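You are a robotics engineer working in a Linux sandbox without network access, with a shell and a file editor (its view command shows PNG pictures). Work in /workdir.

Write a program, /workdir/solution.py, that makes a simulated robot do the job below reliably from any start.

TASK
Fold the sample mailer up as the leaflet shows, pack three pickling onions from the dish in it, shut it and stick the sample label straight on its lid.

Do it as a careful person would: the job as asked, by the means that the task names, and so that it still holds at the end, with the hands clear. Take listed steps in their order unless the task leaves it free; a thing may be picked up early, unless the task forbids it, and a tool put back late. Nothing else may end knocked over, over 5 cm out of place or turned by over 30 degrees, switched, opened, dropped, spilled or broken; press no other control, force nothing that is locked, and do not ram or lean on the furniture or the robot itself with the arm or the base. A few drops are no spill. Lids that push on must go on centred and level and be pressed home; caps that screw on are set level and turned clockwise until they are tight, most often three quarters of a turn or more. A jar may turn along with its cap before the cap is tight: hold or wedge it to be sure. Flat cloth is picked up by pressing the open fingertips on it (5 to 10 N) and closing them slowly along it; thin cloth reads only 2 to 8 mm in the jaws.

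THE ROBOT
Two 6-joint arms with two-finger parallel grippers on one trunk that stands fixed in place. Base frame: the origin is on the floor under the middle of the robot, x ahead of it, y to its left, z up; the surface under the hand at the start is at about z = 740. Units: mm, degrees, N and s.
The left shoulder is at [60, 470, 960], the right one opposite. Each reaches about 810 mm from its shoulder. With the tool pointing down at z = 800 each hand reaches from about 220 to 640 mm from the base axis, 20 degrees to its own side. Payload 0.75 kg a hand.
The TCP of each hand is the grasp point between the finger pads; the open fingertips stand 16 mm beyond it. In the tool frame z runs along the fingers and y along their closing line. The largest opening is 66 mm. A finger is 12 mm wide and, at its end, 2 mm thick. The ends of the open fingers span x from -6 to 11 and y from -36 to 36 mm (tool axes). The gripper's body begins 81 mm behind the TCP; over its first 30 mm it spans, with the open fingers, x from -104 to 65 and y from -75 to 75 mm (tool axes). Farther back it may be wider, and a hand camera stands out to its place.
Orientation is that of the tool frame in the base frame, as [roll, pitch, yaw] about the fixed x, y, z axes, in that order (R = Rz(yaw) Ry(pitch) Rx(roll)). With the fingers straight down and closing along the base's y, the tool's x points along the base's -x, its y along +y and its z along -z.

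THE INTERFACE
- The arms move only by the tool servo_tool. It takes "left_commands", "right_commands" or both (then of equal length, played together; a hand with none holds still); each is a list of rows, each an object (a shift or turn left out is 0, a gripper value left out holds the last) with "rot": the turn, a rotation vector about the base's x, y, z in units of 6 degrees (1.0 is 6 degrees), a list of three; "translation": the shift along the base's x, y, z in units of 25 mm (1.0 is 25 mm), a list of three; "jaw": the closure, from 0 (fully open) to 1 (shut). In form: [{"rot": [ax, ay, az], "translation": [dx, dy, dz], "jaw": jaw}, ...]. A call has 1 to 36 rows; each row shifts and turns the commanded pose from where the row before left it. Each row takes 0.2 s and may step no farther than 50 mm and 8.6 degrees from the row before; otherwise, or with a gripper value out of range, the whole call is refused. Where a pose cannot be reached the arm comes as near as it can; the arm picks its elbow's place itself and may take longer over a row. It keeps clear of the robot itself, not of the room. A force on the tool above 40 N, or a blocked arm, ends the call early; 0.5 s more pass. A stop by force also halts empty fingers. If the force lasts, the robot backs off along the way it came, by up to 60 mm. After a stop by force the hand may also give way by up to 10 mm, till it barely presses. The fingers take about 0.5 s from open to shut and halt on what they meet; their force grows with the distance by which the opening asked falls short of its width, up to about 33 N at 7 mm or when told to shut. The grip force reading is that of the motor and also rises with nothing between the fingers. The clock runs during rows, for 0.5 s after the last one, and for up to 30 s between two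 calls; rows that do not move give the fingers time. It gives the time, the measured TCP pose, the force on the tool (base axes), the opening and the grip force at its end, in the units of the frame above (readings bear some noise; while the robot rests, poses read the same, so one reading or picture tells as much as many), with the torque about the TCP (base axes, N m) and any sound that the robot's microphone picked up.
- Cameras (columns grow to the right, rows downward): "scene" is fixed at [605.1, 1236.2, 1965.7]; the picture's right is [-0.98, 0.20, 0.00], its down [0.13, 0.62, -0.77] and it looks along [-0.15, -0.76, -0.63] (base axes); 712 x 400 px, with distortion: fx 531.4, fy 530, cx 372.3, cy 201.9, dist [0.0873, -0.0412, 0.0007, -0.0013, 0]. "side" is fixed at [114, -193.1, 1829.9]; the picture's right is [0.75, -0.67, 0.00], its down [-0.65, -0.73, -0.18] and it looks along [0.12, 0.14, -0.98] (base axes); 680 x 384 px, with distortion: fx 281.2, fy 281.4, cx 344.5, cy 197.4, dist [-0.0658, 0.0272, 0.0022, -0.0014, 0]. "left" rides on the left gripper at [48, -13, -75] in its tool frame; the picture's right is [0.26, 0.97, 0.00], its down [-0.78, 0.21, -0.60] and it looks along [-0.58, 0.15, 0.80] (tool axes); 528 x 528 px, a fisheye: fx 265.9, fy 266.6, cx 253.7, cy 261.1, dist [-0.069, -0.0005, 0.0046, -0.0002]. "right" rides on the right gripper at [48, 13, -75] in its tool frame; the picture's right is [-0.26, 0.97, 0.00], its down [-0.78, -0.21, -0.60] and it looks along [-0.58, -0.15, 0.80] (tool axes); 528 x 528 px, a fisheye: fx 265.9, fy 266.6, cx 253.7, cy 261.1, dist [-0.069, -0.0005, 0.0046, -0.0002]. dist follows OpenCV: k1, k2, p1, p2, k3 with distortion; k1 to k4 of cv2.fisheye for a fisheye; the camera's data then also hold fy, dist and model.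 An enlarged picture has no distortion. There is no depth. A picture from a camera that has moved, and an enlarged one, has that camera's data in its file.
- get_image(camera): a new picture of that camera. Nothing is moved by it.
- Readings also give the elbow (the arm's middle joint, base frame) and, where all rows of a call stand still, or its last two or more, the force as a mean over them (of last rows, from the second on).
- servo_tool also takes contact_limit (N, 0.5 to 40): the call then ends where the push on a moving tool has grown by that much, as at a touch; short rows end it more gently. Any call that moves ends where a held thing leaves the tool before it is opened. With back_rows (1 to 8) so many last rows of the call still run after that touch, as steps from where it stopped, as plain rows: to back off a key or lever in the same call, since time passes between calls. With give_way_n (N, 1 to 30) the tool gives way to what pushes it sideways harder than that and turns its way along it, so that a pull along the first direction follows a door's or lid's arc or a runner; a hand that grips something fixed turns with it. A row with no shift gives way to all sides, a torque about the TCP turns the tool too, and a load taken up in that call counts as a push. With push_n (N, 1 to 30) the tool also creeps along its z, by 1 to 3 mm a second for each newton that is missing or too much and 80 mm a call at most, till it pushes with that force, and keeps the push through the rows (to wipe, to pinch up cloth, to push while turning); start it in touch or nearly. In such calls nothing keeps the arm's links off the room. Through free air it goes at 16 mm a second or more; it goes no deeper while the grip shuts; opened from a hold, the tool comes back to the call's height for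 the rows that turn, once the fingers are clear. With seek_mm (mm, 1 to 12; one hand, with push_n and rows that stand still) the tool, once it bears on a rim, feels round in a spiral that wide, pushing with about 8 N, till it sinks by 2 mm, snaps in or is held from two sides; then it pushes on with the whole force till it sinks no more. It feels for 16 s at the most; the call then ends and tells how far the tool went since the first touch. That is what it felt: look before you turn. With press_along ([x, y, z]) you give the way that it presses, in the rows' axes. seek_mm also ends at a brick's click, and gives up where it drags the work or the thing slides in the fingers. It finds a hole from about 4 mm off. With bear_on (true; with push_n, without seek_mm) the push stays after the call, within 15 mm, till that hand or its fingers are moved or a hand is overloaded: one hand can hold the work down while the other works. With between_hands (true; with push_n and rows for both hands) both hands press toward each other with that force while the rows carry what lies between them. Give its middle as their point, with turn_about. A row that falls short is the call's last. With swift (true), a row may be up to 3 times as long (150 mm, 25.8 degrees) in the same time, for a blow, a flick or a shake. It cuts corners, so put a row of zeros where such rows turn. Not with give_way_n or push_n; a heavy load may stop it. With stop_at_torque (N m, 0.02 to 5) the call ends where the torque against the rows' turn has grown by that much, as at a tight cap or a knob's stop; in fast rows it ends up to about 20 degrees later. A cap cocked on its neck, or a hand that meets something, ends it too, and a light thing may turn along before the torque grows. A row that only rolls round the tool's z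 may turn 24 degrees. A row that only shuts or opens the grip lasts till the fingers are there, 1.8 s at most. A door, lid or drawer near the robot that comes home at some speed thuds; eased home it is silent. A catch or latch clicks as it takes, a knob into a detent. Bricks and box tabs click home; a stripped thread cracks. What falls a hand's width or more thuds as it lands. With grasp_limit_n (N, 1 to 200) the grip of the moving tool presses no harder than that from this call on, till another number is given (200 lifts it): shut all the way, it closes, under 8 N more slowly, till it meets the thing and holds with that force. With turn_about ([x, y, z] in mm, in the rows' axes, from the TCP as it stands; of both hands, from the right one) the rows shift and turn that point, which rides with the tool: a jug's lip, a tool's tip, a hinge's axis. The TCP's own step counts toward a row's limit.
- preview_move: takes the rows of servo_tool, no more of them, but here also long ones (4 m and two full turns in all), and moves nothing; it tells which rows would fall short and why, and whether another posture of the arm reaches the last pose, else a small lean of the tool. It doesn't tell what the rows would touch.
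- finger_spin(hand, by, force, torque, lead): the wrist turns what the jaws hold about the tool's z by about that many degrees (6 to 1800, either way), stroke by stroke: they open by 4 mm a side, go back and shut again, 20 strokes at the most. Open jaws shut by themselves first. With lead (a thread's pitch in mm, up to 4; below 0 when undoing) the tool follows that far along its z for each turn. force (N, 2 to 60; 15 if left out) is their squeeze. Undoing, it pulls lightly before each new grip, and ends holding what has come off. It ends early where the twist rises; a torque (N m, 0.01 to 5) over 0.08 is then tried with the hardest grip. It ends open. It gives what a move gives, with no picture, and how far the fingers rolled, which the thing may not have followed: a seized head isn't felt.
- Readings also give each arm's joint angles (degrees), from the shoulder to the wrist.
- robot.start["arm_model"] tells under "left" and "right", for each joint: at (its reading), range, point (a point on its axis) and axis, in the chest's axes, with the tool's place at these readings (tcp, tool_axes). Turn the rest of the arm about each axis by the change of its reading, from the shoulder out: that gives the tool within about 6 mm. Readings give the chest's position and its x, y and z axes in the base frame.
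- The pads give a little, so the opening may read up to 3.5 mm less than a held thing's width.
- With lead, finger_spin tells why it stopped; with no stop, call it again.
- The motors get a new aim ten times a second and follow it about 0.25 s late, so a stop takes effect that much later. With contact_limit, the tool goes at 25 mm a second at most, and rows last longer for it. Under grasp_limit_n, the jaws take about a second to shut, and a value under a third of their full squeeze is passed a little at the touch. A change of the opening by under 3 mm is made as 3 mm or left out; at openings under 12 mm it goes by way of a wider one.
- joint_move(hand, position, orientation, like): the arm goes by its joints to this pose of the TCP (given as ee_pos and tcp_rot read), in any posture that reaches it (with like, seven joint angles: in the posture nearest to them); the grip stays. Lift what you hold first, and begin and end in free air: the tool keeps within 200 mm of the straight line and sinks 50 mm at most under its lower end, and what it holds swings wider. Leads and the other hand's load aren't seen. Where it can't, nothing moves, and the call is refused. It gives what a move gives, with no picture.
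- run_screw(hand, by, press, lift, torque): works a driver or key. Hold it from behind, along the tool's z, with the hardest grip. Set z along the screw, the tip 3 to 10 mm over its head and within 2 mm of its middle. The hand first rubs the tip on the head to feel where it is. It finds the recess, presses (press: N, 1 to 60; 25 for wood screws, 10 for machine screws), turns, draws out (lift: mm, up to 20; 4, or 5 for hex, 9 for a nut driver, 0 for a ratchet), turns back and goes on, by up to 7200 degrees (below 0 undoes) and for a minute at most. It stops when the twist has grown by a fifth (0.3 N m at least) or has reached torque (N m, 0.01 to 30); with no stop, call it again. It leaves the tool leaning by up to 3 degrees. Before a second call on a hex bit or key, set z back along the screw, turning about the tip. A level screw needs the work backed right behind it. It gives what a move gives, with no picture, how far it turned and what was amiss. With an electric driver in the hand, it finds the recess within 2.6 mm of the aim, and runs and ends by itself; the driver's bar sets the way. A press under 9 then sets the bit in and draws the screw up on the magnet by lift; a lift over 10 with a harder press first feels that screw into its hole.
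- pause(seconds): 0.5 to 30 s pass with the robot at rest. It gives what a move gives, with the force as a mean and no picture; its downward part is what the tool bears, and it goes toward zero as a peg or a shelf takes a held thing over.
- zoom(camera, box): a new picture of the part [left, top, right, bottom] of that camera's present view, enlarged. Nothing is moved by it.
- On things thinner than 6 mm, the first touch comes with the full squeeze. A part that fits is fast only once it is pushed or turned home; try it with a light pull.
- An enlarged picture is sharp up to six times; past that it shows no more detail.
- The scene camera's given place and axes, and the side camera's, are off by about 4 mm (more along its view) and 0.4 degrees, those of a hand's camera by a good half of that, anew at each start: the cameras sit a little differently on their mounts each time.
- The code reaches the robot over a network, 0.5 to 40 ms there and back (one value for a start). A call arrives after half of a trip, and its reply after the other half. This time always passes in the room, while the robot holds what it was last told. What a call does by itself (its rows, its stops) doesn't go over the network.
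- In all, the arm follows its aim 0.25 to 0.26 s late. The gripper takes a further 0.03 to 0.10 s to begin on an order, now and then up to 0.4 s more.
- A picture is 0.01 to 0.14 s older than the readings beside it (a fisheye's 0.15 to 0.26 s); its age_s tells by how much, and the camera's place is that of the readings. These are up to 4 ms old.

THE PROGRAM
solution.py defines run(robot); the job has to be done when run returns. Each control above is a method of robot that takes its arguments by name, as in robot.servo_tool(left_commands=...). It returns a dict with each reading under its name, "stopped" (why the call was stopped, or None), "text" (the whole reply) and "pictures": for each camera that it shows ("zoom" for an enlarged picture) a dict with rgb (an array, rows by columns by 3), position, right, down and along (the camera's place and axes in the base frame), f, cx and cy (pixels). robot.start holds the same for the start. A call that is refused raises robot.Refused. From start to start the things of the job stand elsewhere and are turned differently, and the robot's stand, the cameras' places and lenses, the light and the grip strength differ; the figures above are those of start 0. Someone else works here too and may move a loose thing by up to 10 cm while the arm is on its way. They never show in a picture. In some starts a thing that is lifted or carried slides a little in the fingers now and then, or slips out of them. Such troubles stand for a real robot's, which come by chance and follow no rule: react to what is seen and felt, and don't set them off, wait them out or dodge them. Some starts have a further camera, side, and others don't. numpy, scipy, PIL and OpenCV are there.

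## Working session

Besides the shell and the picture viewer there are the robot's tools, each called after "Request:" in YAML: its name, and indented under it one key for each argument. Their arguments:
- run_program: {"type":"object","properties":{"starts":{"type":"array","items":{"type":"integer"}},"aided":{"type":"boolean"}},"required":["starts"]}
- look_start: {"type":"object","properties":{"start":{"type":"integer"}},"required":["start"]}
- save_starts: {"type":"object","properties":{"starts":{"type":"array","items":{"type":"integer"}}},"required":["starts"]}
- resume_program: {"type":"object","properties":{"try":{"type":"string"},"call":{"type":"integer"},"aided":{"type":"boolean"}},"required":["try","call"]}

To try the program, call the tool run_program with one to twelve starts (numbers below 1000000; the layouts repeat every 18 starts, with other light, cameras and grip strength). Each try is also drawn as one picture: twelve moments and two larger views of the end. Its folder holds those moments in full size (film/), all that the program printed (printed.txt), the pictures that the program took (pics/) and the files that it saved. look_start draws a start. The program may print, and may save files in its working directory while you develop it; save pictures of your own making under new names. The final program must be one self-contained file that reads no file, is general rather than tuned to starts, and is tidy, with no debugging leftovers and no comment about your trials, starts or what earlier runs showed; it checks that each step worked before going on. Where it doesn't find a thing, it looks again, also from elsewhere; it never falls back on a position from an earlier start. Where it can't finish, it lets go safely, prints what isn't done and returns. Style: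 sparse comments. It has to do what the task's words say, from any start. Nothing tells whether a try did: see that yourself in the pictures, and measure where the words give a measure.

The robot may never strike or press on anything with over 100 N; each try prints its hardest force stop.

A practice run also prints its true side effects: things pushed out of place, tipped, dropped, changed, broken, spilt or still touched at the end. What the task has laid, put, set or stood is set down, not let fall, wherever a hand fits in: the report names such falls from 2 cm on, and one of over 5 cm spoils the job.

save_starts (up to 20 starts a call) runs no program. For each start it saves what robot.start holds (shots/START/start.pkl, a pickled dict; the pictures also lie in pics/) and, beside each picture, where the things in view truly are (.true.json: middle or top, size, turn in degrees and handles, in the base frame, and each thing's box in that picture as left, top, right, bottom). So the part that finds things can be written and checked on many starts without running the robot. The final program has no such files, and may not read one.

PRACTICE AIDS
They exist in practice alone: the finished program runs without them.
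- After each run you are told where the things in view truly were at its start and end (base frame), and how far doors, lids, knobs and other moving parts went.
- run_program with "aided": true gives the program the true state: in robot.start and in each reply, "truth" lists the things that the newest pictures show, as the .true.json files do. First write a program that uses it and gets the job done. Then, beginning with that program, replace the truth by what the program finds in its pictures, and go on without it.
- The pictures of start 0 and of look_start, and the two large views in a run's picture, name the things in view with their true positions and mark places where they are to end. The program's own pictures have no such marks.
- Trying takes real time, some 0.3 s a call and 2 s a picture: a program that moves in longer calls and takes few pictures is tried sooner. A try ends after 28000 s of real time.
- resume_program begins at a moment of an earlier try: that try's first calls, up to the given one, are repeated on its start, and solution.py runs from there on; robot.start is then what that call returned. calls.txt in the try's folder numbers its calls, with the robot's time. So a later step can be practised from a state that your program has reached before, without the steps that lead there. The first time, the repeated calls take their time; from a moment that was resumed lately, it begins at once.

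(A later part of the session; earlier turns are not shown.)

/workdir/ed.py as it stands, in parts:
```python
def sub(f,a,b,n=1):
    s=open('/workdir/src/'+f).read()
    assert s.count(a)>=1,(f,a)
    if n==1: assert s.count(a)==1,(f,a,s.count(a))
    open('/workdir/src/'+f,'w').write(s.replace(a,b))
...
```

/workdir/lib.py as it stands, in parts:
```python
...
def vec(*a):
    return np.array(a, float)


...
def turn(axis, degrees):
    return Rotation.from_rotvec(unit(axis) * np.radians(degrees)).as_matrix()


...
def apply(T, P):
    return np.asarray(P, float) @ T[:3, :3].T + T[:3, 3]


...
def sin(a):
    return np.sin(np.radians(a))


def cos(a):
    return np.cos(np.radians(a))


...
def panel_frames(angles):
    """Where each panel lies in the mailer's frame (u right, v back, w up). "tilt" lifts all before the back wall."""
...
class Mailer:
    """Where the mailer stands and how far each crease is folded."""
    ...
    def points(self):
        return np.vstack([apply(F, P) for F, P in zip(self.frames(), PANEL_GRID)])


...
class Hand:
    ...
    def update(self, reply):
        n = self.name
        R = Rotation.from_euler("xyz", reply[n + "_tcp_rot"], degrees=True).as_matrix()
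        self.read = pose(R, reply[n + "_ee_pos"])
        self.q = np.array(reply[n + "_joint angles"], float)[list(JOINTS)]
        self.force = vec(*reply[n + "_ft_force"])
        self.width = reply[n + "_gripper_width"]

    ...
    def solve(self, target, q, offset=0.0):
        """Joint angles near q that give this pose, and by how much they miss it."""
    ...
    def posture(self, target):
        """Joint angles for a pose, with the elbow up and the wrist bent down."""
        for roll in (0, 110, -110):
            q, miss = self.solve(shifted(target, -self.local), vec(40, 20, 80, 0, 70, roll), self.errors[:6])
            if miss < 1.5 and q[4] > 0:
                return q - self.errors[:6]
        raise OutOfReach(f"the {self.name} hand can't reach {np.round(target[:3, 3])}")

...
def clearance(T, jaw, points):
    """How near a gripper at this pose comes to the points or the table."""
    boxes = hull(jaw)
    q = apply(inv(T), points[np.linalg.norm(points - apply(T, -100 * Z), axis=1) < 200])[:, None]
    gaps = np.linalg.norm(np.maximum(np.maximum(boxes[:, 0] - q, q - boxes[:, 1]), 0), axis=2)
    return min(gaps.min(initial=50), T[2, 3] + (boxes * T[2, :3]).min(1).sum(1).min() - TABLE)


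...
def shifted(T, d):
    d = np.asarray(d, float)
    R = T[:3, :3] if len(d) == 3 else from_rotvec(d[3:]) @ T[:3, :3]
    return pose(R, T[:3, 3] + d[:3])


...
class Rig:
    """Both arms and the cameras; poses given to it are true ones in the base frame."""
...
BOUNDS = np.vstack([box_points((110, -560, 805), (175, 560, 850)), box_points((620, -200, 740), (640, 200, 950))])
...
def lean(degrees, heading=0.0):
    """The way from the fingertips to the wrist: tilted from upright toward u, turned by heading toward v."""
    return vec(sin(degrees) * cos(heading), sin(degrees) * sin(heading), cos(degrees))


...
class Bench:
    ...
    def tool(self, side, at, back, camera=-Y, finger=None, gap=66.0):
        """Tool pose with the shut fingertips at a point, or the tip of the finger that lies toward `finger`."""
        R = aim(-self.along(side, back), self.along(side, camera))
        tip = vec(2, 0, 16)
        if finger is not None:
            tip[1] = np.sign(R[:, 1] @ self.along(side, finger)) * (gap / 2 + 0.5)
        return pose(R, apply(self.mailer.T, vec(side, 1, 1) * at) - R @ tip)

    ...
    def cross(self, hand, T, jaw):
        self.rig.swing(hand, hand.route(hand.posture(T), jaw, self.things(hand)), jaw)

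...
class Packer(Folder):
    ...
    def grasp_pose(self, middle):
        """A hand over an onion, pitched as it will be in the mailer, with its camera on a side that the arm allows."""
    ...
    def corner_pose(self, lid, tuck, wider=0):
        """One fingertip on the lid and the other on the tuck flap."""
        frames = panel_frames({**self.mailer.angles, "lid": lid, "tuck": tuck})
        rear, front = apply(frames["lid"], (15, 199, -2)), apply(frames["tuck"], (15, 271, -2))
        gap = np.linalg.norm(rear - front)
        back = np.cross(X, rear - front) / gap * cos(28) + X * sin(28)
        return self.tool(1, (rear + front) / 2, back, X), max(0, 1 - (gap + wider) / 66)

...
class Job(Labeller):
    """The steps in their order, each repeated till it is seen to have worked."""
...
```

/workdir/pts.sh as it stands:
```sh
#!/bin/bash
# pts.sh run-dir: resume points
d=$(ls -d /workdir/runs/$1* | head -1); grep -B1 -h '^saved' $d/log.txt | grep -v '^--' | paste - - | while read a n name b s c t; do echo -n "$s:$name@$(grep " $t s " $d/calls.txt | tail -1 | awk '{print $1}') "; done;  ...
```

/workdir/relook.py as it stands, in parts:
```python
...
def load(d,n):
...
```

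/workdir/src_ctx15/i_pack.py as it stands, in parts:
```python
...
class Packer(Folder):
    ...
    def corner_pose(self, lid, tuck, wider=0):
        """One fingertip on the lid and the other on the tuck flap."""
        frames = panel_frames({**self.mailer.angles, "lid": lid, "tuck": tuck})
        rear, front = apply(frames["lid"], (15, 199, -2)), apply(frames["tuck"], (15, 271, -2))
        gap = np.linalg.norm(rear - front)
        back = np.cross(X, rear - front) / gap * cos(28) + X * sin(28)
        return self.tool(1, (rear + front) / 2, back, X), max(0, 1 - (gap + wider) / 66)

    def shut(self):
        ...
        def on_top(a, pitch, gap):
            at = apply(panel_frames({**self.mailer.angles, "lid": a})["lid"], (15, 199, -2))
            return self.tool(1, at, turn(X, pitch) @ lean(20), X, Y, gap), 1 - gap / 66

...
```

```bash
cd /workdir; cp solution.py sol149.py; cp -r src src_149; for d in runs/149_*; do echo "$(basename $d): $(grep '^==' $d/log.txt | awk '{print $3}' | uniq -c | awk '$1>1{printf "%s×%s ",$2,$1}')"; grep -h "TROUBLE\|JAM\|GAVE" $d/log.txt | grep -v "weak look" | cut -c1-170 | sed 's/^/      /'; done; echo; grep -v "touch\|^  *arc\|^swept\|^arc" runs/149_start216/log.txt | awk '/== .* fold_flaps/{f=1} f' | cut -c1-170 | head -50
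```

```text
149_start216: raise_front×2 square_back×2 pack_one×3 lower_lid×4 
      TROUBLE the right hand fell short lower_lid>shut>work>move>play
      TROUBLE the right hand fell short lower_lid>shut>work>move>play
      TROUBLE the right hand fell short lower_lid>shut>work>move>play
      TROUBLE the right hand can't reach [ 386. -100.  849.] ([  44.   21.  119.  102.   13. -169.]) lower_lid>shut>work>move>plan
      GAVE UP the right hand can't reach [ 386. -100.  849.] ([  44.   21.  119.  102.   13. -169.]) close>attempt
149_start217: raise_front×2 pack_one×3 
149_start218: raise_front×2 pack_one×3 
149_start219: raise_front×2 square_back×2 pack_one×3 
149_start220: raise_front×2 pack_one×3 
149_start221: raise_front×2 pack_one×3 
      JAM
149_start222: raise_front×2 pack_one×3 fold_flaps×2 
      TROUBLE a wing of the lid won't fold fold_flaps>crease_lid>fold_wing
149_start223: pack_one×3 
149_start224: pack_one×3 
149_start225: raise_front×2 square_back×2 pack_one×4 
      TROUBLE the left hand can't reach [374. -64. 853.] pack_one>put>go>travel>cross>posture
149_start226: raise_front×2 pack_one×3 
149_start227: raise_front×2 square_back×2 pack_one×3 

== 13 fold_flaps
saved s13 t 1061.3
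bring box [372. -34. -90.] [8. 8. 4.]
look50 confirm [372 -36 -87] err ? sup 520
squeezed 28.9 wnan wnan tnan lnan bnan at [] r:rail-tuck -9
left wnan wnan tnan lnan bnan at [] 
look51 crease_lid [377 -34 -85] err ? sup 338 tuck=77/nan~1
squeezed 6.8 wnan wnan tnan lnan bnan at [] r:rail-wingR 8
squeezed 6.8 wnan wnan tnan lnan bnan at [] 
left wnan wnan tnan lnan bnan at [] 
left wnan wnan tnan lnan bnan at [] 
look52 find_mailer [387 -28 -84] err ? sup 663 lid=1/nan~0 tuck=75/nan~2 wingR=101/nan~3 wingL=104/nan~3
== 14 lower_lid
saved s14 t 1163.3
bring shut [380. -34. -90.] [ 8. 10.  4.]
look53 confirm [389 -28 -84] err ? sup 606
KEYS {'stopped in row 4 (right hand)': 'the held thing left the tool; the commanded pose is now the measured one'}
STOP stopped in row 4 (right hand): the held thing left the tool; the comma
SHORT right hand out of reach, approached as far as the arm can row 2 (row 2: the arm can't take that pose from this posture; short by 5.0 mm and 1.0 degrees)
KEYS {'right hand out of reach, approached as far as the arm can': "row 2 (row 2: the arm can't take that pose from this posture; short by 5.0 mm and 1.0 degrees)"}
TROUBLE the right hand fell short lower_lid>shut>work>move>play
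look54 withdraw [381 -43 -85] err ? sup 577 lid=35/nan~0 wingR=100/nan~5 wingL=102/nan~3
look55 find_mailer [381 -43 -85] err ? sup 541 lid=35/nan~0 wingR=101/nan~7 wingL=102/nan~3
== 15 lower_lid
saved s15 t 1207.4
look56 confirm [381 -43 -85] err ? sup 555
SHORT right hand out of reach, approached as far as the arm can row 1 (row 1: the arm can't take that pose from this posture; short by 6.0 mm and 1.0 degrees)
TROUBLE the right hand fell short lower_lid>shut>work>move>play
look57 withdraw [382 -53 -86] err ? sup 541 lid=35/nan~0 wingR=100/nan~4 wingL=102/nan~3
look58 find_mailer [382 -53 -86] err ? sup 531 lid=35/nan~0 wingR=100/nan~8 wingL=102/nan~3
== 16 lower_lid
saved s16 t 1246.1
look59 confirm [381 -53 -86] err ? sup 571
SHORT right hand out of reach, approached as far as the arm can row 1 (row 1: the arm can't take that pose from this posture; short by 6.0 mm and 0.0 degrees)
TROUBLE the right hand fell short lower_lid>shut>work>move>play
look60 withdraw [381 -63 -86] err ? sup 536 lid=35/nan~0 wingR=100/nan~4 wingL=102/nan~3
look61 find_mailer [411 -69 -70] err ? sup 498 lid=27/nan~0 wingR=100/nan~8 wingL=102/nan~2
== 17 lower_lid
saved s17 t 1282.9
look62 confirm [410 -68 -70] err ? sup 519
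TROUBLE the right hand can't reach [ 386. -100.  849.] ([  44.   21.  119.  102.   13. -169.]) lower_lid>shut>work>move>plan
look63 withdraw [420 -70 -71] err ? sup 544 lid=35/nan~0 wingR=100/nan~8 wingL=102/nan~3
look64 find_mailer [421 -70 -71] err ? sup 445 lid=35/nan~0 wingR=100/nan~8 wingL=102/nan~2
GAVE UP the right hand can't reach [ 386. -100.  849.] ([  44.   21.  119.  102.   13. -169.]) close>attempt
look65 withdraw [420 -70 -71] err ? sup 533
TIMES 2336 cpu 82 {'servo_tool': (729, 1874), 'get_image': (170, 221), 'zoom': (134, 122), 'pause': (8, 33)}
END t 1335.7
  label end [ 0.8 -0.8  1.2] 66.0 [] 
{}
```

View /workdir/runs/149_start216/film.png

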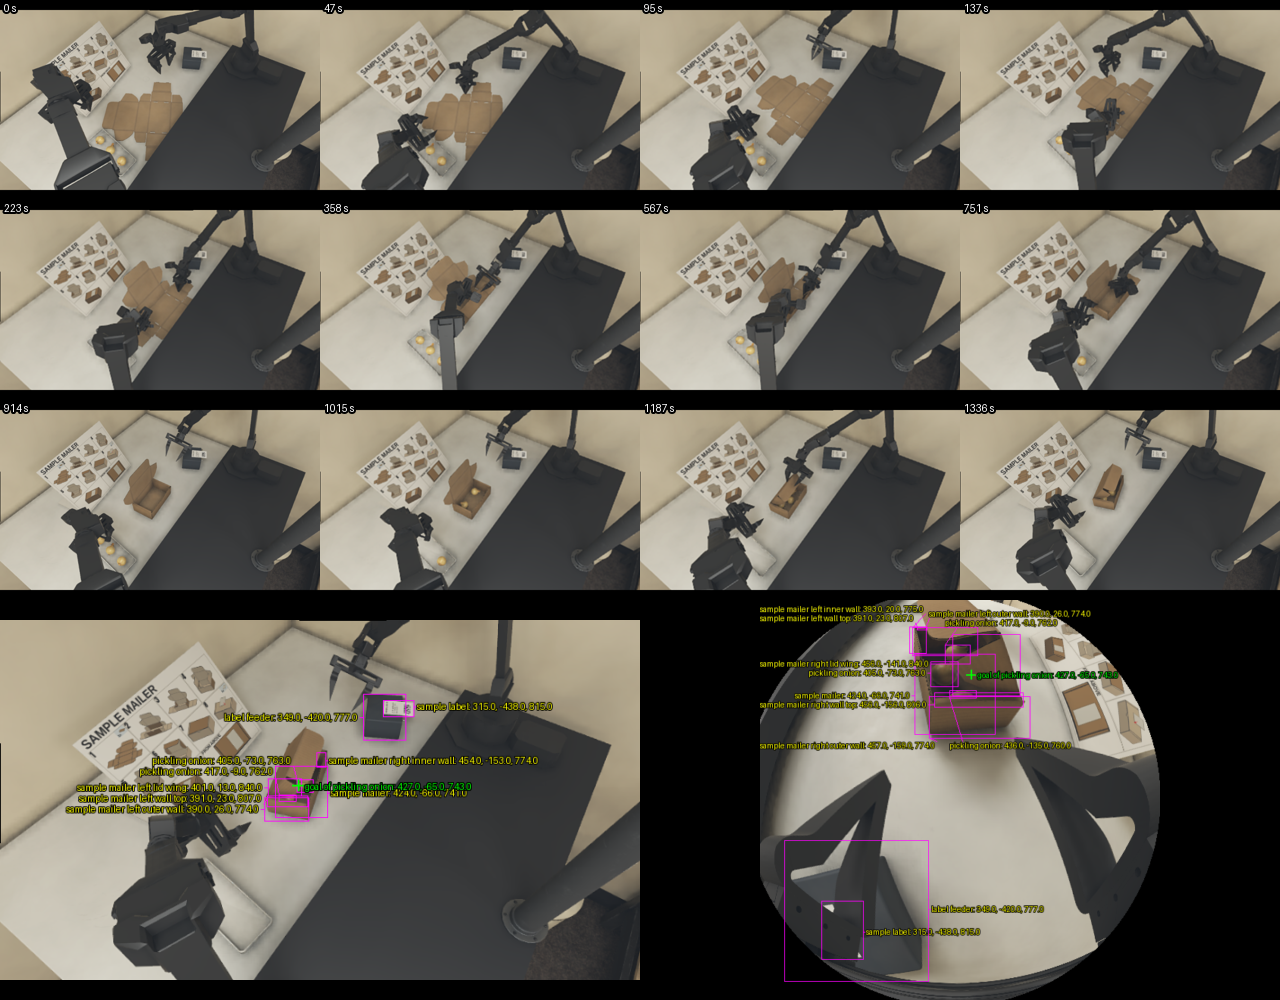

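```bash
cd /workdir && grep -v "touch" runs/149_start216/log.txt | awk '/== .* lower_lid/{f=1} f' | grep "^arc\|==\|SHORT\|STOP" | cut -c1-120 | sed 's/lnan.*at \[\]//' | head -50; grep calib runs/149_start216/log.txt; ./pts.sh 149_start216; sed -n 968,990p runs/149_start216/calls.txt | cut -c1-200; python3 - <<'E'
import pickle,numpy as np
np.set_printoptions(precision=1,suppress=True)
d=pickle.load(open('/workdir/runs/149_start216/s14.pkl','rb'))
print(d['src']['right']['range'],d['src']['right']['errors'],d['src']['right']['local'],d['src']['right']['lag'])
E
```

```text
== 14 lower_lid
arc 1 [1.2 0.7 4.5] w60 g0.6  
arc 1 [1.  0.3 4.4] w42 g1.4  
arc 6 [0.6 0.8 5.1] w42 g0.2  
arc 10 [0.9 1.4 6.3] w42 g0.3  
arc 15 [0.4 1.7 5.4] w42 g5.0  
arc 25 [1.1 2.  6.6] w42 g4.7  
arc 36 [0.8 2.  7.6] w42 g4.5  
arc 46 [-0.4  1.7  7.2] w42 g4.0  
STOP stopped in row 4 (right hand): the held thing left the tool; the comma
SHORT right hand out of reach, approached as far as the arm can row 2 (row 2: the arm can't take that pose from this pos
== 15 lower_lid
arc 34 [ 1.3  1.  -0.4] w66 g0.0  
arc 34 [ 0.3  0.1 -1.9] w56 g0.1  
arc 39 [-1.   0.   2.4] w53 g0.6  
arc 43 [-1.7 -1.4  2.1] w47 g0.2  
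arc 48 [-1.4 -0.5  3. ] w41 g0.5  
arc 52 [-1.2  1.2  5.3] w41 g0.5  
SHORT right hand out of reach, approached as far as the arm can row 1 (row 1: the arm can't take that pose from this pos
== 16 lower_lid
arc 34 [0.2 0.4 1. ] w66 g0.2  
arc 34 [-0.  -0.8 -0.8] w58 g0.2  
arc 39 [-1.4  0.1  3.2] w53 g0.2  
arc 43 [-2.2 -1.4  3.5] w47 g0.1  
arc 48 [-1.8 -0.3  3.8] w41 g1.2  
arc 52 [-1.3  1.5  6.1] w41 g0.6  
SHORT right hand out of reach, approached as far as the arm can row 1 (row 1: the arm can't take that pose from this pos
== 17 lower_lid
arc 26 [ 1.   0.9 -0. ] w66 g0.8  
arc 26 [ 1.   0.1 -1.1] w54 g0.6  
arc 31 [-0.6  1.3  3.3] w50 g0.0  
arc 35 [-0.7  1.   3. ] w46 g0.3  
arc 40 [-0.7  0.9  3.3] w41 g0.6  
arc 46 [-0.4  1.4  2.6] w41 g0.0  
arc 51 [-0.4  2.1  3.4] w41 g0.9  
arc 57 [-0.9  2.6  4.5] w41 g1.1  
calib [284.3  22.7 -59.1] 2311.6 4.0 None [ 0.4 -0.5  0.2  1.  -0.1  0.1  2.5  0.6 -1.1  0.1 -0.1 -0. ] [-1.1 -0.3  0.2  3.3  1.6  3.1 -2.1  0.1  2.  -0.1 -0.4  0. ]
s1:raise_back@44 s2:raise_front@195 s3:raise_front@270 s4:square_back@336 s5:square_back@371 s6:earsL@403 s7:earsR@448 s8:side_wallL@494 s9:side_wallR@595 s10:pack_one@701 s11:pack_one@743 s12:pack_one@789 s13:fold_flaps@837 s14:lower_lid@899 s15:lower_lid@931 s16:lower_lid@966 s17:lower_lid@995 
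968 1246.2 s get_image
969 1248.8 s servo_tool
970 1253.6 s servo_tool
971 1254.5 s servo_tool
972 1255.4 s servo_tool
973 1255.4 s zoom
974 1255.5 s zoom
975 1255.5 s get_image
976 1255.5 s get_image
977 1256.8 s servo_tool
978 1259.9 s servo_tool
979 1261.5 s servo_tool
980 1263.0 s servo_tool
981 1264.6 s servo_tool
982 1266.1 s servo_tool
983 1267.2 s servo_tool
984 1267.9 s servo_tool
985 1269.0 s servo_tool
986 1270.3 s servo_tool
987 1271.5 s servo_tool
988 1272.8 s servo_tool
989 1273.7 s servo_tool
990 1273.7 s zoom
[[-175.  175.]
 [-104.   70.]
 [   2.  178.]
 [-175.  175.]
 [-105.  126.]
 [-175.  175.]] [-1.1 -0.3  0.2  3.3  1.6  3.1 -2.1  0.1  2.  -0.1 -0.4  0. ] [ 0.   0.  -0.8  0.   0.   0. ] [0.1 0.7 0.4 0.1 0.1 0.1 0.7 0.5 0.4 0.4 0.2 0.7 0.4]
```

```bash
cd /workdir && cat > t216.py <<'E'
import pickle,sys,glob
exec(open('lib.py').read());exec(open('exp/dev.py').read())
def log(*a): pass
class Fake:
    Refused=Exception
def get(p):
    d=pickle.load(open(p,'rb'))
    g=Rig.__new__(Rig);g.sources={}
    for k,v in d['src'].items():
        c=Hand if k in('left','right') else FixedCamera
        o=c.__new__(c);o.__dict__.update(v);g.sources[k]=o
    g.left,g.right=g.sources['left'],g.sources['right'];g.hands=(g.left,g.right)
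    M=Mailer(0,0,0);M.__dict__.update(d['M']);b=Job(g,M);b.__dict__.update(d['extra']);return b
def arcq(b,show=False):
    h=b.rig.right;lid=1
    def on_top(a,pitch,gap):
        at=apply(panel_frames({**b.mailer.angles,"lid":a})["lid"],(15,199,-2))
        return b.tool(1,at,turn(X,pitch)@lean(20),X,Y,gap)
    S=[(a,b.corner_pose(a,118)[0]) for a in (1,15,25,36,46,57,68)]+[(p[0],on_top(*p)) for p in ((71,30,54),(75,20,64),(83,10,66),(92,5,66))]
    q=h.posture(S[0][1])+h.errors[:6];out=[]
    for a,T in S:
        q,m=h.solve(T,q);out.append(q-h.errors[:6])
        if show: print(a,q-h.errors[:6],round(m,1))
    return np.array(out)
if __name__=='__main__':
    b=get('runs/149_start216/s14.pkl');print(b.mailer.place);arcq(b,True)
    for d in sorted(glob.glob('runs/149_*')):
        n=[l.split()[1] for l in open(d+'/log.txt') if l.startswith('==') and 'lower_lid' in l][0]
        b=get(f'{d}/s{n}.pkl');Q=arcq(b);print(d[-3:],b.mailer.place,'min',Q.min(0),'max',Q.max(0))
E
python3 t216.py
```

```text
[387.4 -27.9 -84.3]
1 [ 38.2  48.8  49.7  31.4  83.2 -60.6] 0.0
15 [ 42.1  35.6  73.1  26.7  61.7 -67.8] 0.0
25 [ 45.4  29.2  85.7  23.8  46.8 -70.4] 0.0
36 [ 49.4  24.4  97.4  19.5  30.1 -70.6] 0.0
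46 [ 53.4  22.4 106.1  10.   14.7 -64.2] 0.0
57 [ 57.7  22.9 113.7 -87.9   3.9  31.3] 0.0
68 [  61.8   26.4  118.8 -139.2   19.4   80.9] 0.0
71 [ 61.3  25.1 109.6 -47.   13.9  -4.7] 0.0
75 [ 58.6  25.5 105.7 -10.   19.6 -39.3] 0.0
83 [ 55.5  27.7 100.7   8.2  29.2 -55.1] 0.0
92 [ 53.9  30.1  97.9  14.   33.6 -59.7] 0.0
216 [387.4 -27.9 -84.3] min [  38.2   22.4   49.7 -139.2    3.9  -70.6] max [ 61.8  48.8 118.8  31.4  83.2  80.9]
217 [387.5 -32.1 -84.9] min [  36.3   22.    51.8 -135.8    7.7  -67.6] max [ 60.3  47.8 119.4  34.4  85.6  83.7]
218 [385.  -33.8 -87.9] min [  35.9   20.6   58.  -123.7    6.9  -61.9] max [ 61.8  43.8 119.6  38.3  78.   81. ]
219 [386.8 -28.5 -85.7] min [  36.4   22.    52.3 -129.9    6.2  -67.8] max [ 60.8  47.4 118.8  37.1  82.5  79.8]
220 [384.9 -26.8 -89. ] min [  36.7   21.7   57.3 -118.4    8.6  -66.1] max [ 63.1  44.4 117.6  38.6  77.4  70.8]
221 [382.1 -25.9 -88.2] min [  37.9   22.    57.  -125.5   10.6  -63.6] max [ 64.1  45.  117.9  32.9  80.2  74.9]
222 [384.7 -28.9 -89.8] min [  37.7   21.9   58.9 -123.5   11.9  -61.9] max [ 64.6  44.1 117.7  32.2  79.1  73.7]
223 [387.3 -20.6 -87.4] min [  38.1   23.1   52.2 -126.6    9.8  -58.7] max [ 63.4  47.6 116.7  32.8  82.7  80.1]
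224 [382.6 -25.9 -89.3] min [  36.9   22.2   57.6 -120.2   12.7  -60.5] max [ 63.7  44.5 116.8  35.7  80.3  75. ]
225 [384.3 -28.  -88.7] min [  37.2   22.1   56.6 -123.2   12.5  -61.1] max [ 63.5  45.  117.1  34.9  81.7  77.2]
226 [381.8 -21.2 -85.3] min [  39.4   22.9   51.1 -134.3    6.1  -63.3] max [ 63.9  48.3 117.5  30.5  82.   81.8]
227 [387.8 -27.5 -86.6] min [  36.4   22.7   52.5 -130.2    8.8  -64.6] max [ 61.3  47.5 117.8  33.9  83.4  79.9]
```

```bash
cd /workdir && cat > t216b.py <<'E'
exec(open('t216.py').read().split("if __name__")[0])
def corner(b,lid,tuck,L):
    frames = panel_frames({**b.mailer.angles, "lid": lid, "tuck": tuck})
    rear, front = apply(frames["lid"], (15, 199, -2)), apply(frames["tuck"], (15, 271, -2))
    gap = np.linalg.norm(rear - front)
    back = np.cross(X, rear - front) / gap * cos(L) + X * sin(L)
    return b.tool(1, (rear + front) / 2, back, X),back
def on_top(b,a,pitch,gap,L):
    at=apply(panel_frames({**b.mailer.angles,"lid":a})["lid"],(15,199,-2))
    return b.tool(1,at,turn(X,pitch)@lean(L),X,Y,gap)
b=get('runs/149_start216/s14.pkl');h=b.rig.right
print([ (a,corner(b,a,118,0)[1].round(2)) for a in (1,36,57,68)])
for place in ((387,-28,-84),(380,-34,-90),(395,-50,-78),(370,-15,-98)):
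  b.mailer.place=vec(*place)
  for L in (28,18,10,0,-8):
    S=[corner(b,a,118,L)[0] for a in (1,15,25,36,46,52,57,63,68)]+[on_top(b,*p,min(L,20)) for p in ((71,30,54),(75,20,64),(83,10,66),(92,5,66))]
    try: q=h.posture(S[0])+h.errors[:6]
    except Failed: print(place,L,'no');continue
    out=[];ms=[]
    for T in S:
        q,m=h.solve(T,q);out.append(q-h.errors[:6]);ms.append(m)
    Q=np.array(out);print(place,L,'q5',Q[:,4].round().astype(int),'q4',Q[:,3].round().astype(int)[::2],'q2max %.0f q3min %.0f'%(Q[:,1].max(),Q[:,2].min()),'miss %.1f'%max(ms),'clr %.0f'%min(clearance(T,.4,BOUNDS) for T in S))
E
python3 t216b.py
```

```text
[(1, array([0. , 0.4, 0.9])), (36, array([ 0. , -0.2,  1. ])), (57, array([ 0. , -0.6,  0.8])), (68, array([ 0. , -0.7,  0.7]))]
(387, -28, -84) 28 q5 [83 62 47 30 15  6  4 11 19 14 20 29 34] q4 [  31   24   11  -88 -140   -9   14] q2max 49 q3min 49 miss 0.0 clr 47
(387, -28, -84) 18 q5 [97 71 56 39 26 20 18 19 24 17 22 31 36] q4 [  24   11  -15  -56 -101  -13   11] q2max 58 q3min 30 miss 0.0 clr 42
(387, -28, -84) 10 no
(387, -28, -84) 0 no
(387, -28, -84) -8 no
(380, -34, -90) 28 q5 [76 56 42 27 13  8 10 17 24 18 20 27 31] q4 [  32   22   -7  -89 -124  -20   11] q2max 42 q3min 62 miss 0.0 clr 35
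(380, -34, -90) 18 q5 [87 66 52 38 27 24 23 25 29 21 23 30 33] q4 [ 24   9 -23 -59 -92 -21   8] q2max 49 q3min 48 miss 0.0 clr 32
(380, -34, -90) 10 q5 [100  76  62  48  39  36  34  35  38  33  35  41  43] q4 [ 19   1 -27 -51 -76 -25  -2] q2max 57 q3min 31 miss 0.0 clr 32
(380, -34, -90) 0 no
(380, -34, -90) -8 no
(395, -50, -78) 28 q5 [ 90  67  51  34  17   8   2   7  10 -10 -16 -20 -22] q4 [ 31  26  30 109 169 169 169] q2max 52 q3min 44 miss 168.7 clr 50
(395, -50, -78) 18 q5 [104  74  57  39  24  15  10  12  18  10  20  31  37] q4 [  23   13   -4  -50 -122   -1   15] q2max 62 q3min 22 miss 0.0 clr 50
(395, -50, -78) 10 no
(395, -50, -78) 0 no
(395, -50, -78) -8 no
(370, -15, -98) 28 q5 [67 50 38 25 18 17 20 25 30 28 26 29 31] q4 [  33   17  -31  -76 -101  -29    3] q2max 38 q3min 69 miss 0.0 clr 20
(370, -15, -98) 18 q5 [79 62 50 40 33 32 33 35 38 30 30 32 34] q4 [ 25   5 -30 -56 -78 -29   1] q2max 44 q3min 55 miss 0.0 clr 20
(370, -15, -98) 10 q5 [92 73 62 52 46 44 44 45 47 42 42 44 46] q4 [ 19  -1 -29 -49 -67 -27  -5] q2max 52 q3min 41 miss 0.0 clr 20
(370, -15, -98) 0 no
(370, -15, -98) -8 no
```

```bash
cd /workdir && python3 - <<'E'
from ed import *
sub('i_pack.py','''        back = np.cross(X, rear - front) / gap * cos(28) + X * sin(28)
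''','''        # The lean gives reach while the lid is up; lower down it would stretch the wrist out straight.
        tilt = np.interp(lid, (15, 50), (28, 11))
        back = np.cross(X, rear - front) / gap * cos(tilt) + X * sin(tilt)
''')
sub('i_pack.py','turn(X, pitch) @ lean(20), X, Y, gap)','turn(X, pitch) @ lean(13), X, Y, gap)')
E
./mk.sh; python3 t216.py | tail -24 | cut -c1-130 | sed -n '1,24p'; for n in frontearL frontearR; do grep -H "earshort $n" runs/149_*/log.txt | sed 's/runs.149_start//;s/.log.txt: *earshort//' | tr -s ' ' | tr '\n' ';'; echo; done
```

```text
[387.4 -27.9 -84.3]
1 [ 38.2  48.8  49.7  31.4  83.2 -60.6] 0.0
15 [ 42.1  35.6  73.1  26.7  61.7 -67.8] 0.0
25 [ 46.9  30.4  82.   16.8  50.7 -63.8] 0.0
36 [ 53.   26.8  90.2   0.9  39.5 -51.7] 0.0
46 [ 58.9  25.9  96.  -20.9  33.  -31.3] 0.0
57 [ 64.2  26.5 102.6 -50.8  28.4  -1.6] 0.0
68 [ 68.5  29.5 108.2 -83.1  30.9  31.2] 0.0
71 [ 61.3  25.1 109.6 -47.1  13.9  -4.7] 0.0
75 [ 58.6  25.5 105.7 -10.   19.6 -39.3] 0.0
83 [ 55.5  27.7 100.7   8.2  29.2 -55.1] 0.0
92 [ 53.9  30.1  97.9  14.   33.6 -59.7] 0.0
216 [387.4 -27.9 -84.3] min [ 38.2  25.1  49.7 -83.1  13.9 -67.8] max [ 68.5  48.8 109.6  31.4  83.2  31.2]
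217 [387.5 -32.1 -84.9] min [ 36.3  24.8  51.8 -80.3  17.4 -65.2] max [ 66.9  47.8 110.2  34.4  85.6  34.6]
218 [385.  -33.8 -87.9] min [ 35.9  24.   58.  -73.7  15.8 -60.6] max [ 67.9  43.8 110.6  38.3  78.   37. ]
219 [386.8 -28.5 -85.7] min [ 36.4  25.   52.3 -76.2  15.9 -65.6] max [ 67.2  47.4 109.6  37.1  82.5  32.4]
220 [384.9 -26.8 -89. ] min [ 36.7  25.4  57.3 -71.1  17.6 -65.3] max [ 68.8  44.4 108.5  38.6  77.4  29. ]
221 [382.1 -25.9 -88.2] min [ 37.9  25.6  57.  -77.3  19.6 -62.6] max [ 69.9  45.  108.8  32.9  80.2  32.4]
222 [384.7 -28.9 -89.8] min [ 37.7  25.7  58.9 -77.1  20.7 -61.4] max [ 70.2  44.1 108.6  32.2  79.1  32.8]
223 [387.3 -20.6 -87.4] min [ 38.1  26.4  52.2 -77.2  19.5 -57.3] max [ 69.3  47.6 107.4  32.8  82.7  36.4]
224 [382.6 -25.9 -89.3] min [ 36.9  25.9  57.6 -73.7  21.6 -60. ] max [ 69.2  44.5 107.7  35.7  80.3  34. ]
225 [384.3 -28.  -88.7] min [ 37.2  25.7  56.6 -75.3  21.5 -60.2] max [ 69.3  45.  108.   34.9  81.7  34.9]
226 [381.8 -21.2 -85.3] min [ 39.4  26.   51.1 -81.7  15.9 -61.3] max [ 70.2  48.3 108.3  30.5  82.   35.2]
227 [387.8 -27.5 -86.6] min [ 36.4  25.8  52.5 -78.2  18.3 -62.7] max [ 67.5  47.5 108.6  33.9  83.4  33.9]
216 frontearL [ 0.7 -3.8 -2.5] [-0.9 4.3 3.4];217 frontearL [ 1.9 -4.6 -1.4] [-1.5 4.8 4.5];218 frontearL [ 1.1 -5. -2.3] [-1.2 4.1 5.4];219 frontearL [-8.7 5.4 -4.2] [-2.9 13.8 8.3];220 frontearL [ 1.9 -5.6 -0.2] [-1.5 4.3 5.1];221 frontearL [ 1.6 -5.1 -1. ] [-3. 6. 5.];222 frontearL [ 1.7 -4.6 -1.1] [-1.8 5.1 4.3];223 frontearL [ 1.6 -5.6 -1.6] [-2.4 5.3 3.7];224 frontearL [ 2.4 -5.5 -1.8] [-2.3 6.6 5.2];225 frontearL [ 2.5 -4.4 -2.6] [-1.7 6.6 4.6];226 frontearL [ 1. -4.9 -2.1] [-1.6 3.9 5.4];227 frontearL [ 1. -4.9 -1.2] [-1.7 5.5 3.6];
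216 frontearR [-2.8 -3. -0.9] [-1.4 -4.3 4. ];217 frontearR [-2.8 -6.3 -3.1] [-1.3 -3.4 5.5];218 frontearR [ 4.9 1.9 -3.7] [ 2. -6.8 3.1];219 frontearR [-2.5 -4.4 -1.7] [ 0.6 -2.2 3.4];220 frontearR [-1.1 -4.6 -1. ] [ 1.5 -1.8 3.5];221 frontearR [-1.1 -4.3 -3.9] [-2.2 -3.5 4.5];222 frontearR [-1.3 -6.1 -2.4] [ 0.3 -2.2 3.2];223 frontearR [-2.8 -4.6 -0.4] [-1.1 -3.1 3. ];224 frontearR [-1.2 -5.8 -3. ] [-4.2 -4.5 4.8];225 frontearR [-2.9 -4.3 0.6] [2.1 0.2 2. ];226 frontearR [-1.9 -5.4 -3.2] [-1.4 -5.3 4.2];227 frontearR [-1.8 -3.5 -0.7] [ 0.3 -2.3 1.5];
```

```bash
cd /workdir && grep -v "touch" runs/149_start222/log.txt | awk '/== .* fold_flaps/{f=1} /== .* lower_lid/{f=0} f' | sed 's/[wtlb]nan //g;s/err ? //;s/\/nan//g' | grep -v "^swept" | cut -c1-150 | head -34; grep -v "touch" runs/149_start225/log.txt | awk '/== .* pack_one/{f=1} /== .* fold_flaps/{f=0} f' | sed 's/[wtlb]nan //g;s/err ? //;s/array//g' | grep "^==\|TROUBLE\|packed\|^look" | cut -c1-140 | head -24; grep -h "on lid" runs/149_*/log.txt | tr -s ' ' | tr '\n' ';'
```

```text
== 12 fold_flaps
saved s12 t 1048.0
bring box [372. -34. -90.] [8. 8. 4.]
look54 confirm [365 -36 -91] sup 503
squeezed 29.7 at [] r:rail-tuck -11
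left at [] 
look55 crease_lid [368 -34 -90] sup 334 tuck=77~1
squeezed 7.7 at [] l:rail-wingL 11 r:rail-wingR 7
squeezed 2.2 at [] 
left at [] 
look56 fold_wing [371 -33 -90] sup 401 wingL=23~2
squeezed 2.2 at [] 
left at [] 
look57 fold_wing [373 -32 -91] sup 409 wingL=22~1
squeezed 2.2 at [] 
left at [] 
look58 fold_wing [374 -33 -91] sup 415 wingL=22~2
TROUBLE a wing of the lid won't fold fold_flaps>crease_lid>fold_wing
look59 withdraw [382 -41 -92] sup 511 lid=0~0 tuck=76~1 wingR=99~3 wingL=22~1
look60 find_mailer [382 -41 -92] sup 592 lid=0~0 tuck=80~2 wingR=98~3 wingL=21~2
== 13 fold_flaps
saved s13 t 1202.2
bring box [372. -34. -90.] [8. 8. 4.]
look61 confirm [382 -41 -92] sup 384
look62 bring [371 -33 -90] sup 473
bring box [372. -34. -90.] [8. 8. 4.]
look63 confirm [370 -34 -90] sup 490
squeezed 7.0 at [] 
squeezed 2.2 at [] 
left at [] 
look64 fold_wing [373 -32 -91] sup 427 wingL=21~2
squeezed 2.2 at [] 
left at [] 
look65 fold_wing [375 -33 -92] sup 424 wingL=21~1
== 10 pack_one
look50 confirm [359 -43 -90] sup 458
look51 bring [371 -35 -90] sup 688
TROUBLE weak look 343.6 [-14.5 -75.5   0.9]
look52 put [ 356 -110  -89] sup 345
TROUBLE the left hand can't reach [374. -64. 853.] pack_one>put>go>travel>cross>posture
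look53 withdraw [ 363 -104  -95] sup 479
look54 find_mailer [ 363 -103  -95] sup 605
== 11 pack_one
look55 confirm [ 364 -103  -95] sup 473
look56 bring [371 -33 -90] sup 705
TROUBLE weak look 331.3 [-34.8 -65.3  -8. ]
look57 put [336 -99 -98] sup 331
look58 put [ 340  -99 -100] sup 311
packed [([-48.6,  17.2,  23. ])]
look59 find_mailer [ 340  -98 -100] sup 624
== 12 pack_one
look60 confirm [340 -99 -99] sup 499
look61 bring [371 -34 -90] sup 677
look62 put [370 -35 -90] sup 379
packed [([52.8, 18.7, 23. ]), ([-49.8,  17.3,  23. ])]
look63 find_mailer [371 -34 -90] sup 711
== 13 pack_one
look64 put [370 -34 -90] sup 386
on lid [19.4 -3.2 0. ] 1.0;on lid [18.7 -0.8 1. ] 1.0;on lid [17.5 -2. -0.3] 1.0;on lid [18.7 -4. 0.7] 1.0;on lid [18.9 -4.1 -0.4] 1.0;on lid [18. -4.4 0. ] 1.0;on lid [18.5 -4.4 -0.3] 1.0;on lid [20.7 -1. 0.3] 1.0;on lid [16.9 -3.7 -0.1] 1.0;on lid [18.1 -7.7 -1. ] 1.0;on lid [19.3 -7.1 0. ] 1.0;
```

```bash
cd /workdir && grep -v "touch" runs/149_start222/log.txt | awk '/== .* fold_flaps/{f=1} /== .* lower_lid/{f=0} f' | sed 's/[wtlb]nan //g;s/err ? //;s/\/nan//g;s/ at \[\].*//' | tr -s ' ' | awk '/^swept/{sub("swept ","");printf "%s ",$0;next}{print}' | grep "squeezed\|^look" | cut -c1-250 | sed -n '4,9p;16,26p'; grep calib runs/149_start222/log.txt; cat > t225.py <<'E'
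exec(open('t216.py').read().split("if __name__")[0])
b=get('runs/149_start225/s10.pkl');b.mailer.place=vec(371,-35,-90);h=b.rig.left
card=b.mailer.points()
for m in ((456,251,763),(382,271,763),(312,300,763)):
    side,T=b.grasp_pose(vec(*m));print(m,side,T[:3,0],[round(clearance(shifted(T,z*Z),.1,card)) for z in (0,40,80)],h.posture(T))
E
python3 t225.py; grep -h "^onion \|^grip" runs/149_start225/log.txt | cut -c1-100
```

```text
[-1.7 3.1 -1. ] [0.2 0.8 0.3] [-0.4 1.5 -1. ] [2. 3.3 0.3] [-0.2 1. -1.2] [2.7 4.4 0.5] [-0.4 1. -1.2] [ 3.6 2.8 -1.1] [-1.1 1.7 -1. ] [ 1.5 -0. -0.4] [-1.3 2. -1. ] [ 1.4 -0.1 -1.2] squeezed 7.7
[-0.8 0.5 0.2] [-2.7 0.1 1.5] [-2.7 2.2 -0.3] [-2.9 -0. 1.6] [-3.2 2.6 -1.3] [-2.2 0.7 1.8] [-3. 0.7 -1.7] [-0.8 1.7 1.3] [-0.8 -1.9 -0.7] [-0.9 2.6 1. ] [-0.5 -1.1 -0.1] [-1. 2.4 0.8] squeezed 2.2
look56 fold_wing [371 -33 -90] sup 401 wingL=23~2
[ 1.7 -1.5 -1.7] [-1. 3.3 1.9] [ 3.7 -3. -1.8] [0.5 4.6 1.7] [ 2.2 -1.8 -1.5] [0.5 4.8 1.6] [ 1.6 -1.9 -1.3] [0.3 5. 1.8] [ 1. -1.6 -0.8] [0.4 4.7 1.4] [ 0.6 -0.3 -0.7] [0.5 4.6 1.2] squeezed 2.2
look57 fold_wing [373 -32 -91] sup 409 wingL=22~1
[ 2.4 -1.5 -1.1] [0. 4.2 1.2] [ 1.1 0.9 -0.7] [0.1 4.1 1.4] [ 3.3 -2.4 -1.5] [1.1 5.4 1.4] [ 1.9 -0.7 -1.3] [1. 5. 1.2] [-0.2 -0.4 -1.4] [-0.3 3.3 0.8] [ 0.2 -0.1 -0.5] [-0.3 3.1 0.7] squeezed 2.2
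[-2.1 4.5 -1. ] [ 0.5 -2.3 -0.3] [-2.5 5. -1.1] [-0.1 -2.2 -0.7] [-2.2 5.1 -1.4] [ 0.6 -2.7 -0.7] [-2.1 4.9 -1.3] [ 2. -2.1 -1.4] [-2.1 4.7 -1.4] [ 2.5 -0.4 -1.4] [-2.1 4.7 -1.4] [ 2.4 -0.2 -2.6] squeezed 7.0
[ 0.8 -0.2 -0.5] [1.2 1.9 0.7] [ 2. -2.8 -1. ] [3.1 3.8 0.7] [ 1.2 -0.8 -1.4] [3.2 4.2 0.3] [-0.6 -2. -1.4] [3.2 4.3 0.3] [-0.6 0.2 -1. ] [2.7 3.6 0.2] [-1. 1.4 -0.8] [ 2.8 3.5 -0.1] squeezed 2.2
look64 fold_wing [373 -32 -91] sup 427 wingL=21~2
[ 0.8 -0.4 -1.7] [2. 2.7 0.1] [ 0.5 -0.6 -0.1] [3.2 3.8 0.4] [ 0.4 -0.5 -1.2] [3. 4.1 0.7] [-1. 0.7 -0.2] [3.1 3.9 0.4] [-1.9 1.1 -0.2] [3.2 3.7 0.3] [-0.9 0.6 -1. ] [3.2 3.4 0.1] squeezed 2.2
look65 fold_wing [375 -33 -92] sup 424 wingL=21~1
[ 1.1 0.3 -0.7] [ 1.3 0.7 -0.1] [-1.8 2.6 -0.5] [ 1.4 1. -0.1] [-3.4 3. -1.1] [ 1.5 1.2 -0.1] [-4.4 4.3 -0.6] [2.4 2.2 0.2] [-4. 3.1 -0.9] [ 2.9 2.5 -0.3] [-3.3 1.8 -1.8] [ 2.9 2.5 -0.3] squeezed 6.8
look66 find_mailer [385 -29 -90] sup 603 lid=1~0 tuck=75~2 wingR=100~3 wingL=107~2
calib [ 260.8  -22.6 -119.1] 2063.0 2.5 None [ 1.  -0.1  0.4 -2.4 -2.2 -1.3 -0.2  2.5 -0.4 -0.3 -0.2  0. ] [-0.7 -0.2 -0.2  3.2 -0.7  1.1 -0.3  1.7  1.5 -0.1 -0.2  0. ]
(456, 251, 763) -1 [0.3 0.9 0.3] [8, 20, 39] [ 37.7  40.6  89.6 -22.5  58.3 -57.8]
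(382, 271, 763) -1 [0.3 0.9 0.3] [8, 48, 50] [ 41.8  31.3 108.7 -24.2  50.4 -49.9]
(312, 300, 763) -1 [0.3 0.9 0.3] [8, 48, 50] [ 46.   23.3 125.6 -26.2  43.4 -41.8]
onion [458.4 251.8 763. ] [458.  252.1 763. ] []
grip 37.7 6.1 [-1.9 -3.6 -7.5]
onion [462.6 256.1 763. ] [461.8 256.3 763. ] []
grip 37.7 7.8 [-2.4 -1.9 -7.3]
onion [385.9 275.6 763. ] [385.4 275.2 763. ] []
grip 38.7 7.7 [-2.8  2.6 -1.1]
onion [313.1 299.9 763. ] [312.8 299.  763. ] []
grip 39.5 8.4 [ 0.8 -0.3 -1.8]
```

```bash
cd /workdir && python3 - <<'E'
import re,glob,numpy as np
R={}
for f in sorted(glob.glob('runs/149_*/log.txt')):
    for l in open(f):
        m=re.match(r'\s+earshort (\w+) \[(.*?)\] \[(.*?)\]',l)
        if m:
            n=m[1];e=np.array(m[2].split(),float);side=1 if n[-1]=='R' else -1;end=1 if n[0]=='b' else -1
            a=np.radians(156+6*end);d=np.array([-np.sin(a)*side,-end*np.cos(a),0])
            R.setdefault(n,[]).append('%.0f(%.0f)'%(e@d,e[2]))
for n,v in R.items(): print(n,*v)
E
grep -h "look.* loosen" runs/149_*/log.txt | grep -o "outer[LR]=[-0-9]*" | tr '\n' ' '; echo; for d in runs/149_*; do echo -n "$(grep -c 'look.* loosen' $d/log.txt)/$(grep -c 'look.* sweep' $d/log.txt)/$(grep -c 'look.* right_up' $d/log.txt) "; done; echo; grep -h "look.* sweep" runs/149_*/log.txt | grep -o "outer[LR]=[-0-9]*" | tr '\n' ' '; grep -h "^pinch\|HEARD" runs/149_*/log.txt | awk '{print $1,$2,$3}' | sed 's/ [of]nan.*//;s/ g[0-9]*//' | grep -c .; grep -c "^wide" runs/149_*/log.txt | sed 's/.*://' | tr '\n' ' '
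```

```text
frontearL 4(-2) 5(-1) 5(-2) -9(-4) 6(-0) 5(-1) 5(-1) 6(-2) 6(-2) 5(-3) 5(-2) 5(-1)
backearL 2(-1) 3(-1) 1(-2) 2(-1) 5(1) 3(1) 3(0) 3(-0) 2(0) -0(-0) 2(0) 2(1)
frontearR 4(-1) 7(-3) -4(-4) 5(-2) 5(-1) 4(-4) 6(-2) 5(-0) 6(-3) 5(1) 6(-3) 4(-1)
backearR 4(-0) 1(-1) 1(0) 2(-1) 2(2) 4(-1) 3(-1) 3(-0) 2(-0) 3(1) 2(-1) 3(2)

2/2/1 2/2/2 2/2/1 2/2/1 2/2/1 3/2/2 2/2/1 2/2/1 2/2/1 2/2/1 3/2/2 2/2/3 
outerL=29 outerR=31 outerL=35 outerR=34 outerL=34 outerR=32 outerL=33 outerR=34 outerL=34 outerR=33 outerL=34 outerR=32 outerL=35 outerR=33 outerL=35 outerR=33 outerL=34 outerR=33 outerL=33 outerR=34 outerL=34 outerR=35 outerL=34 outerR=34 105
4 2 2 2 2 2 2 4 2 2 2 2 
```

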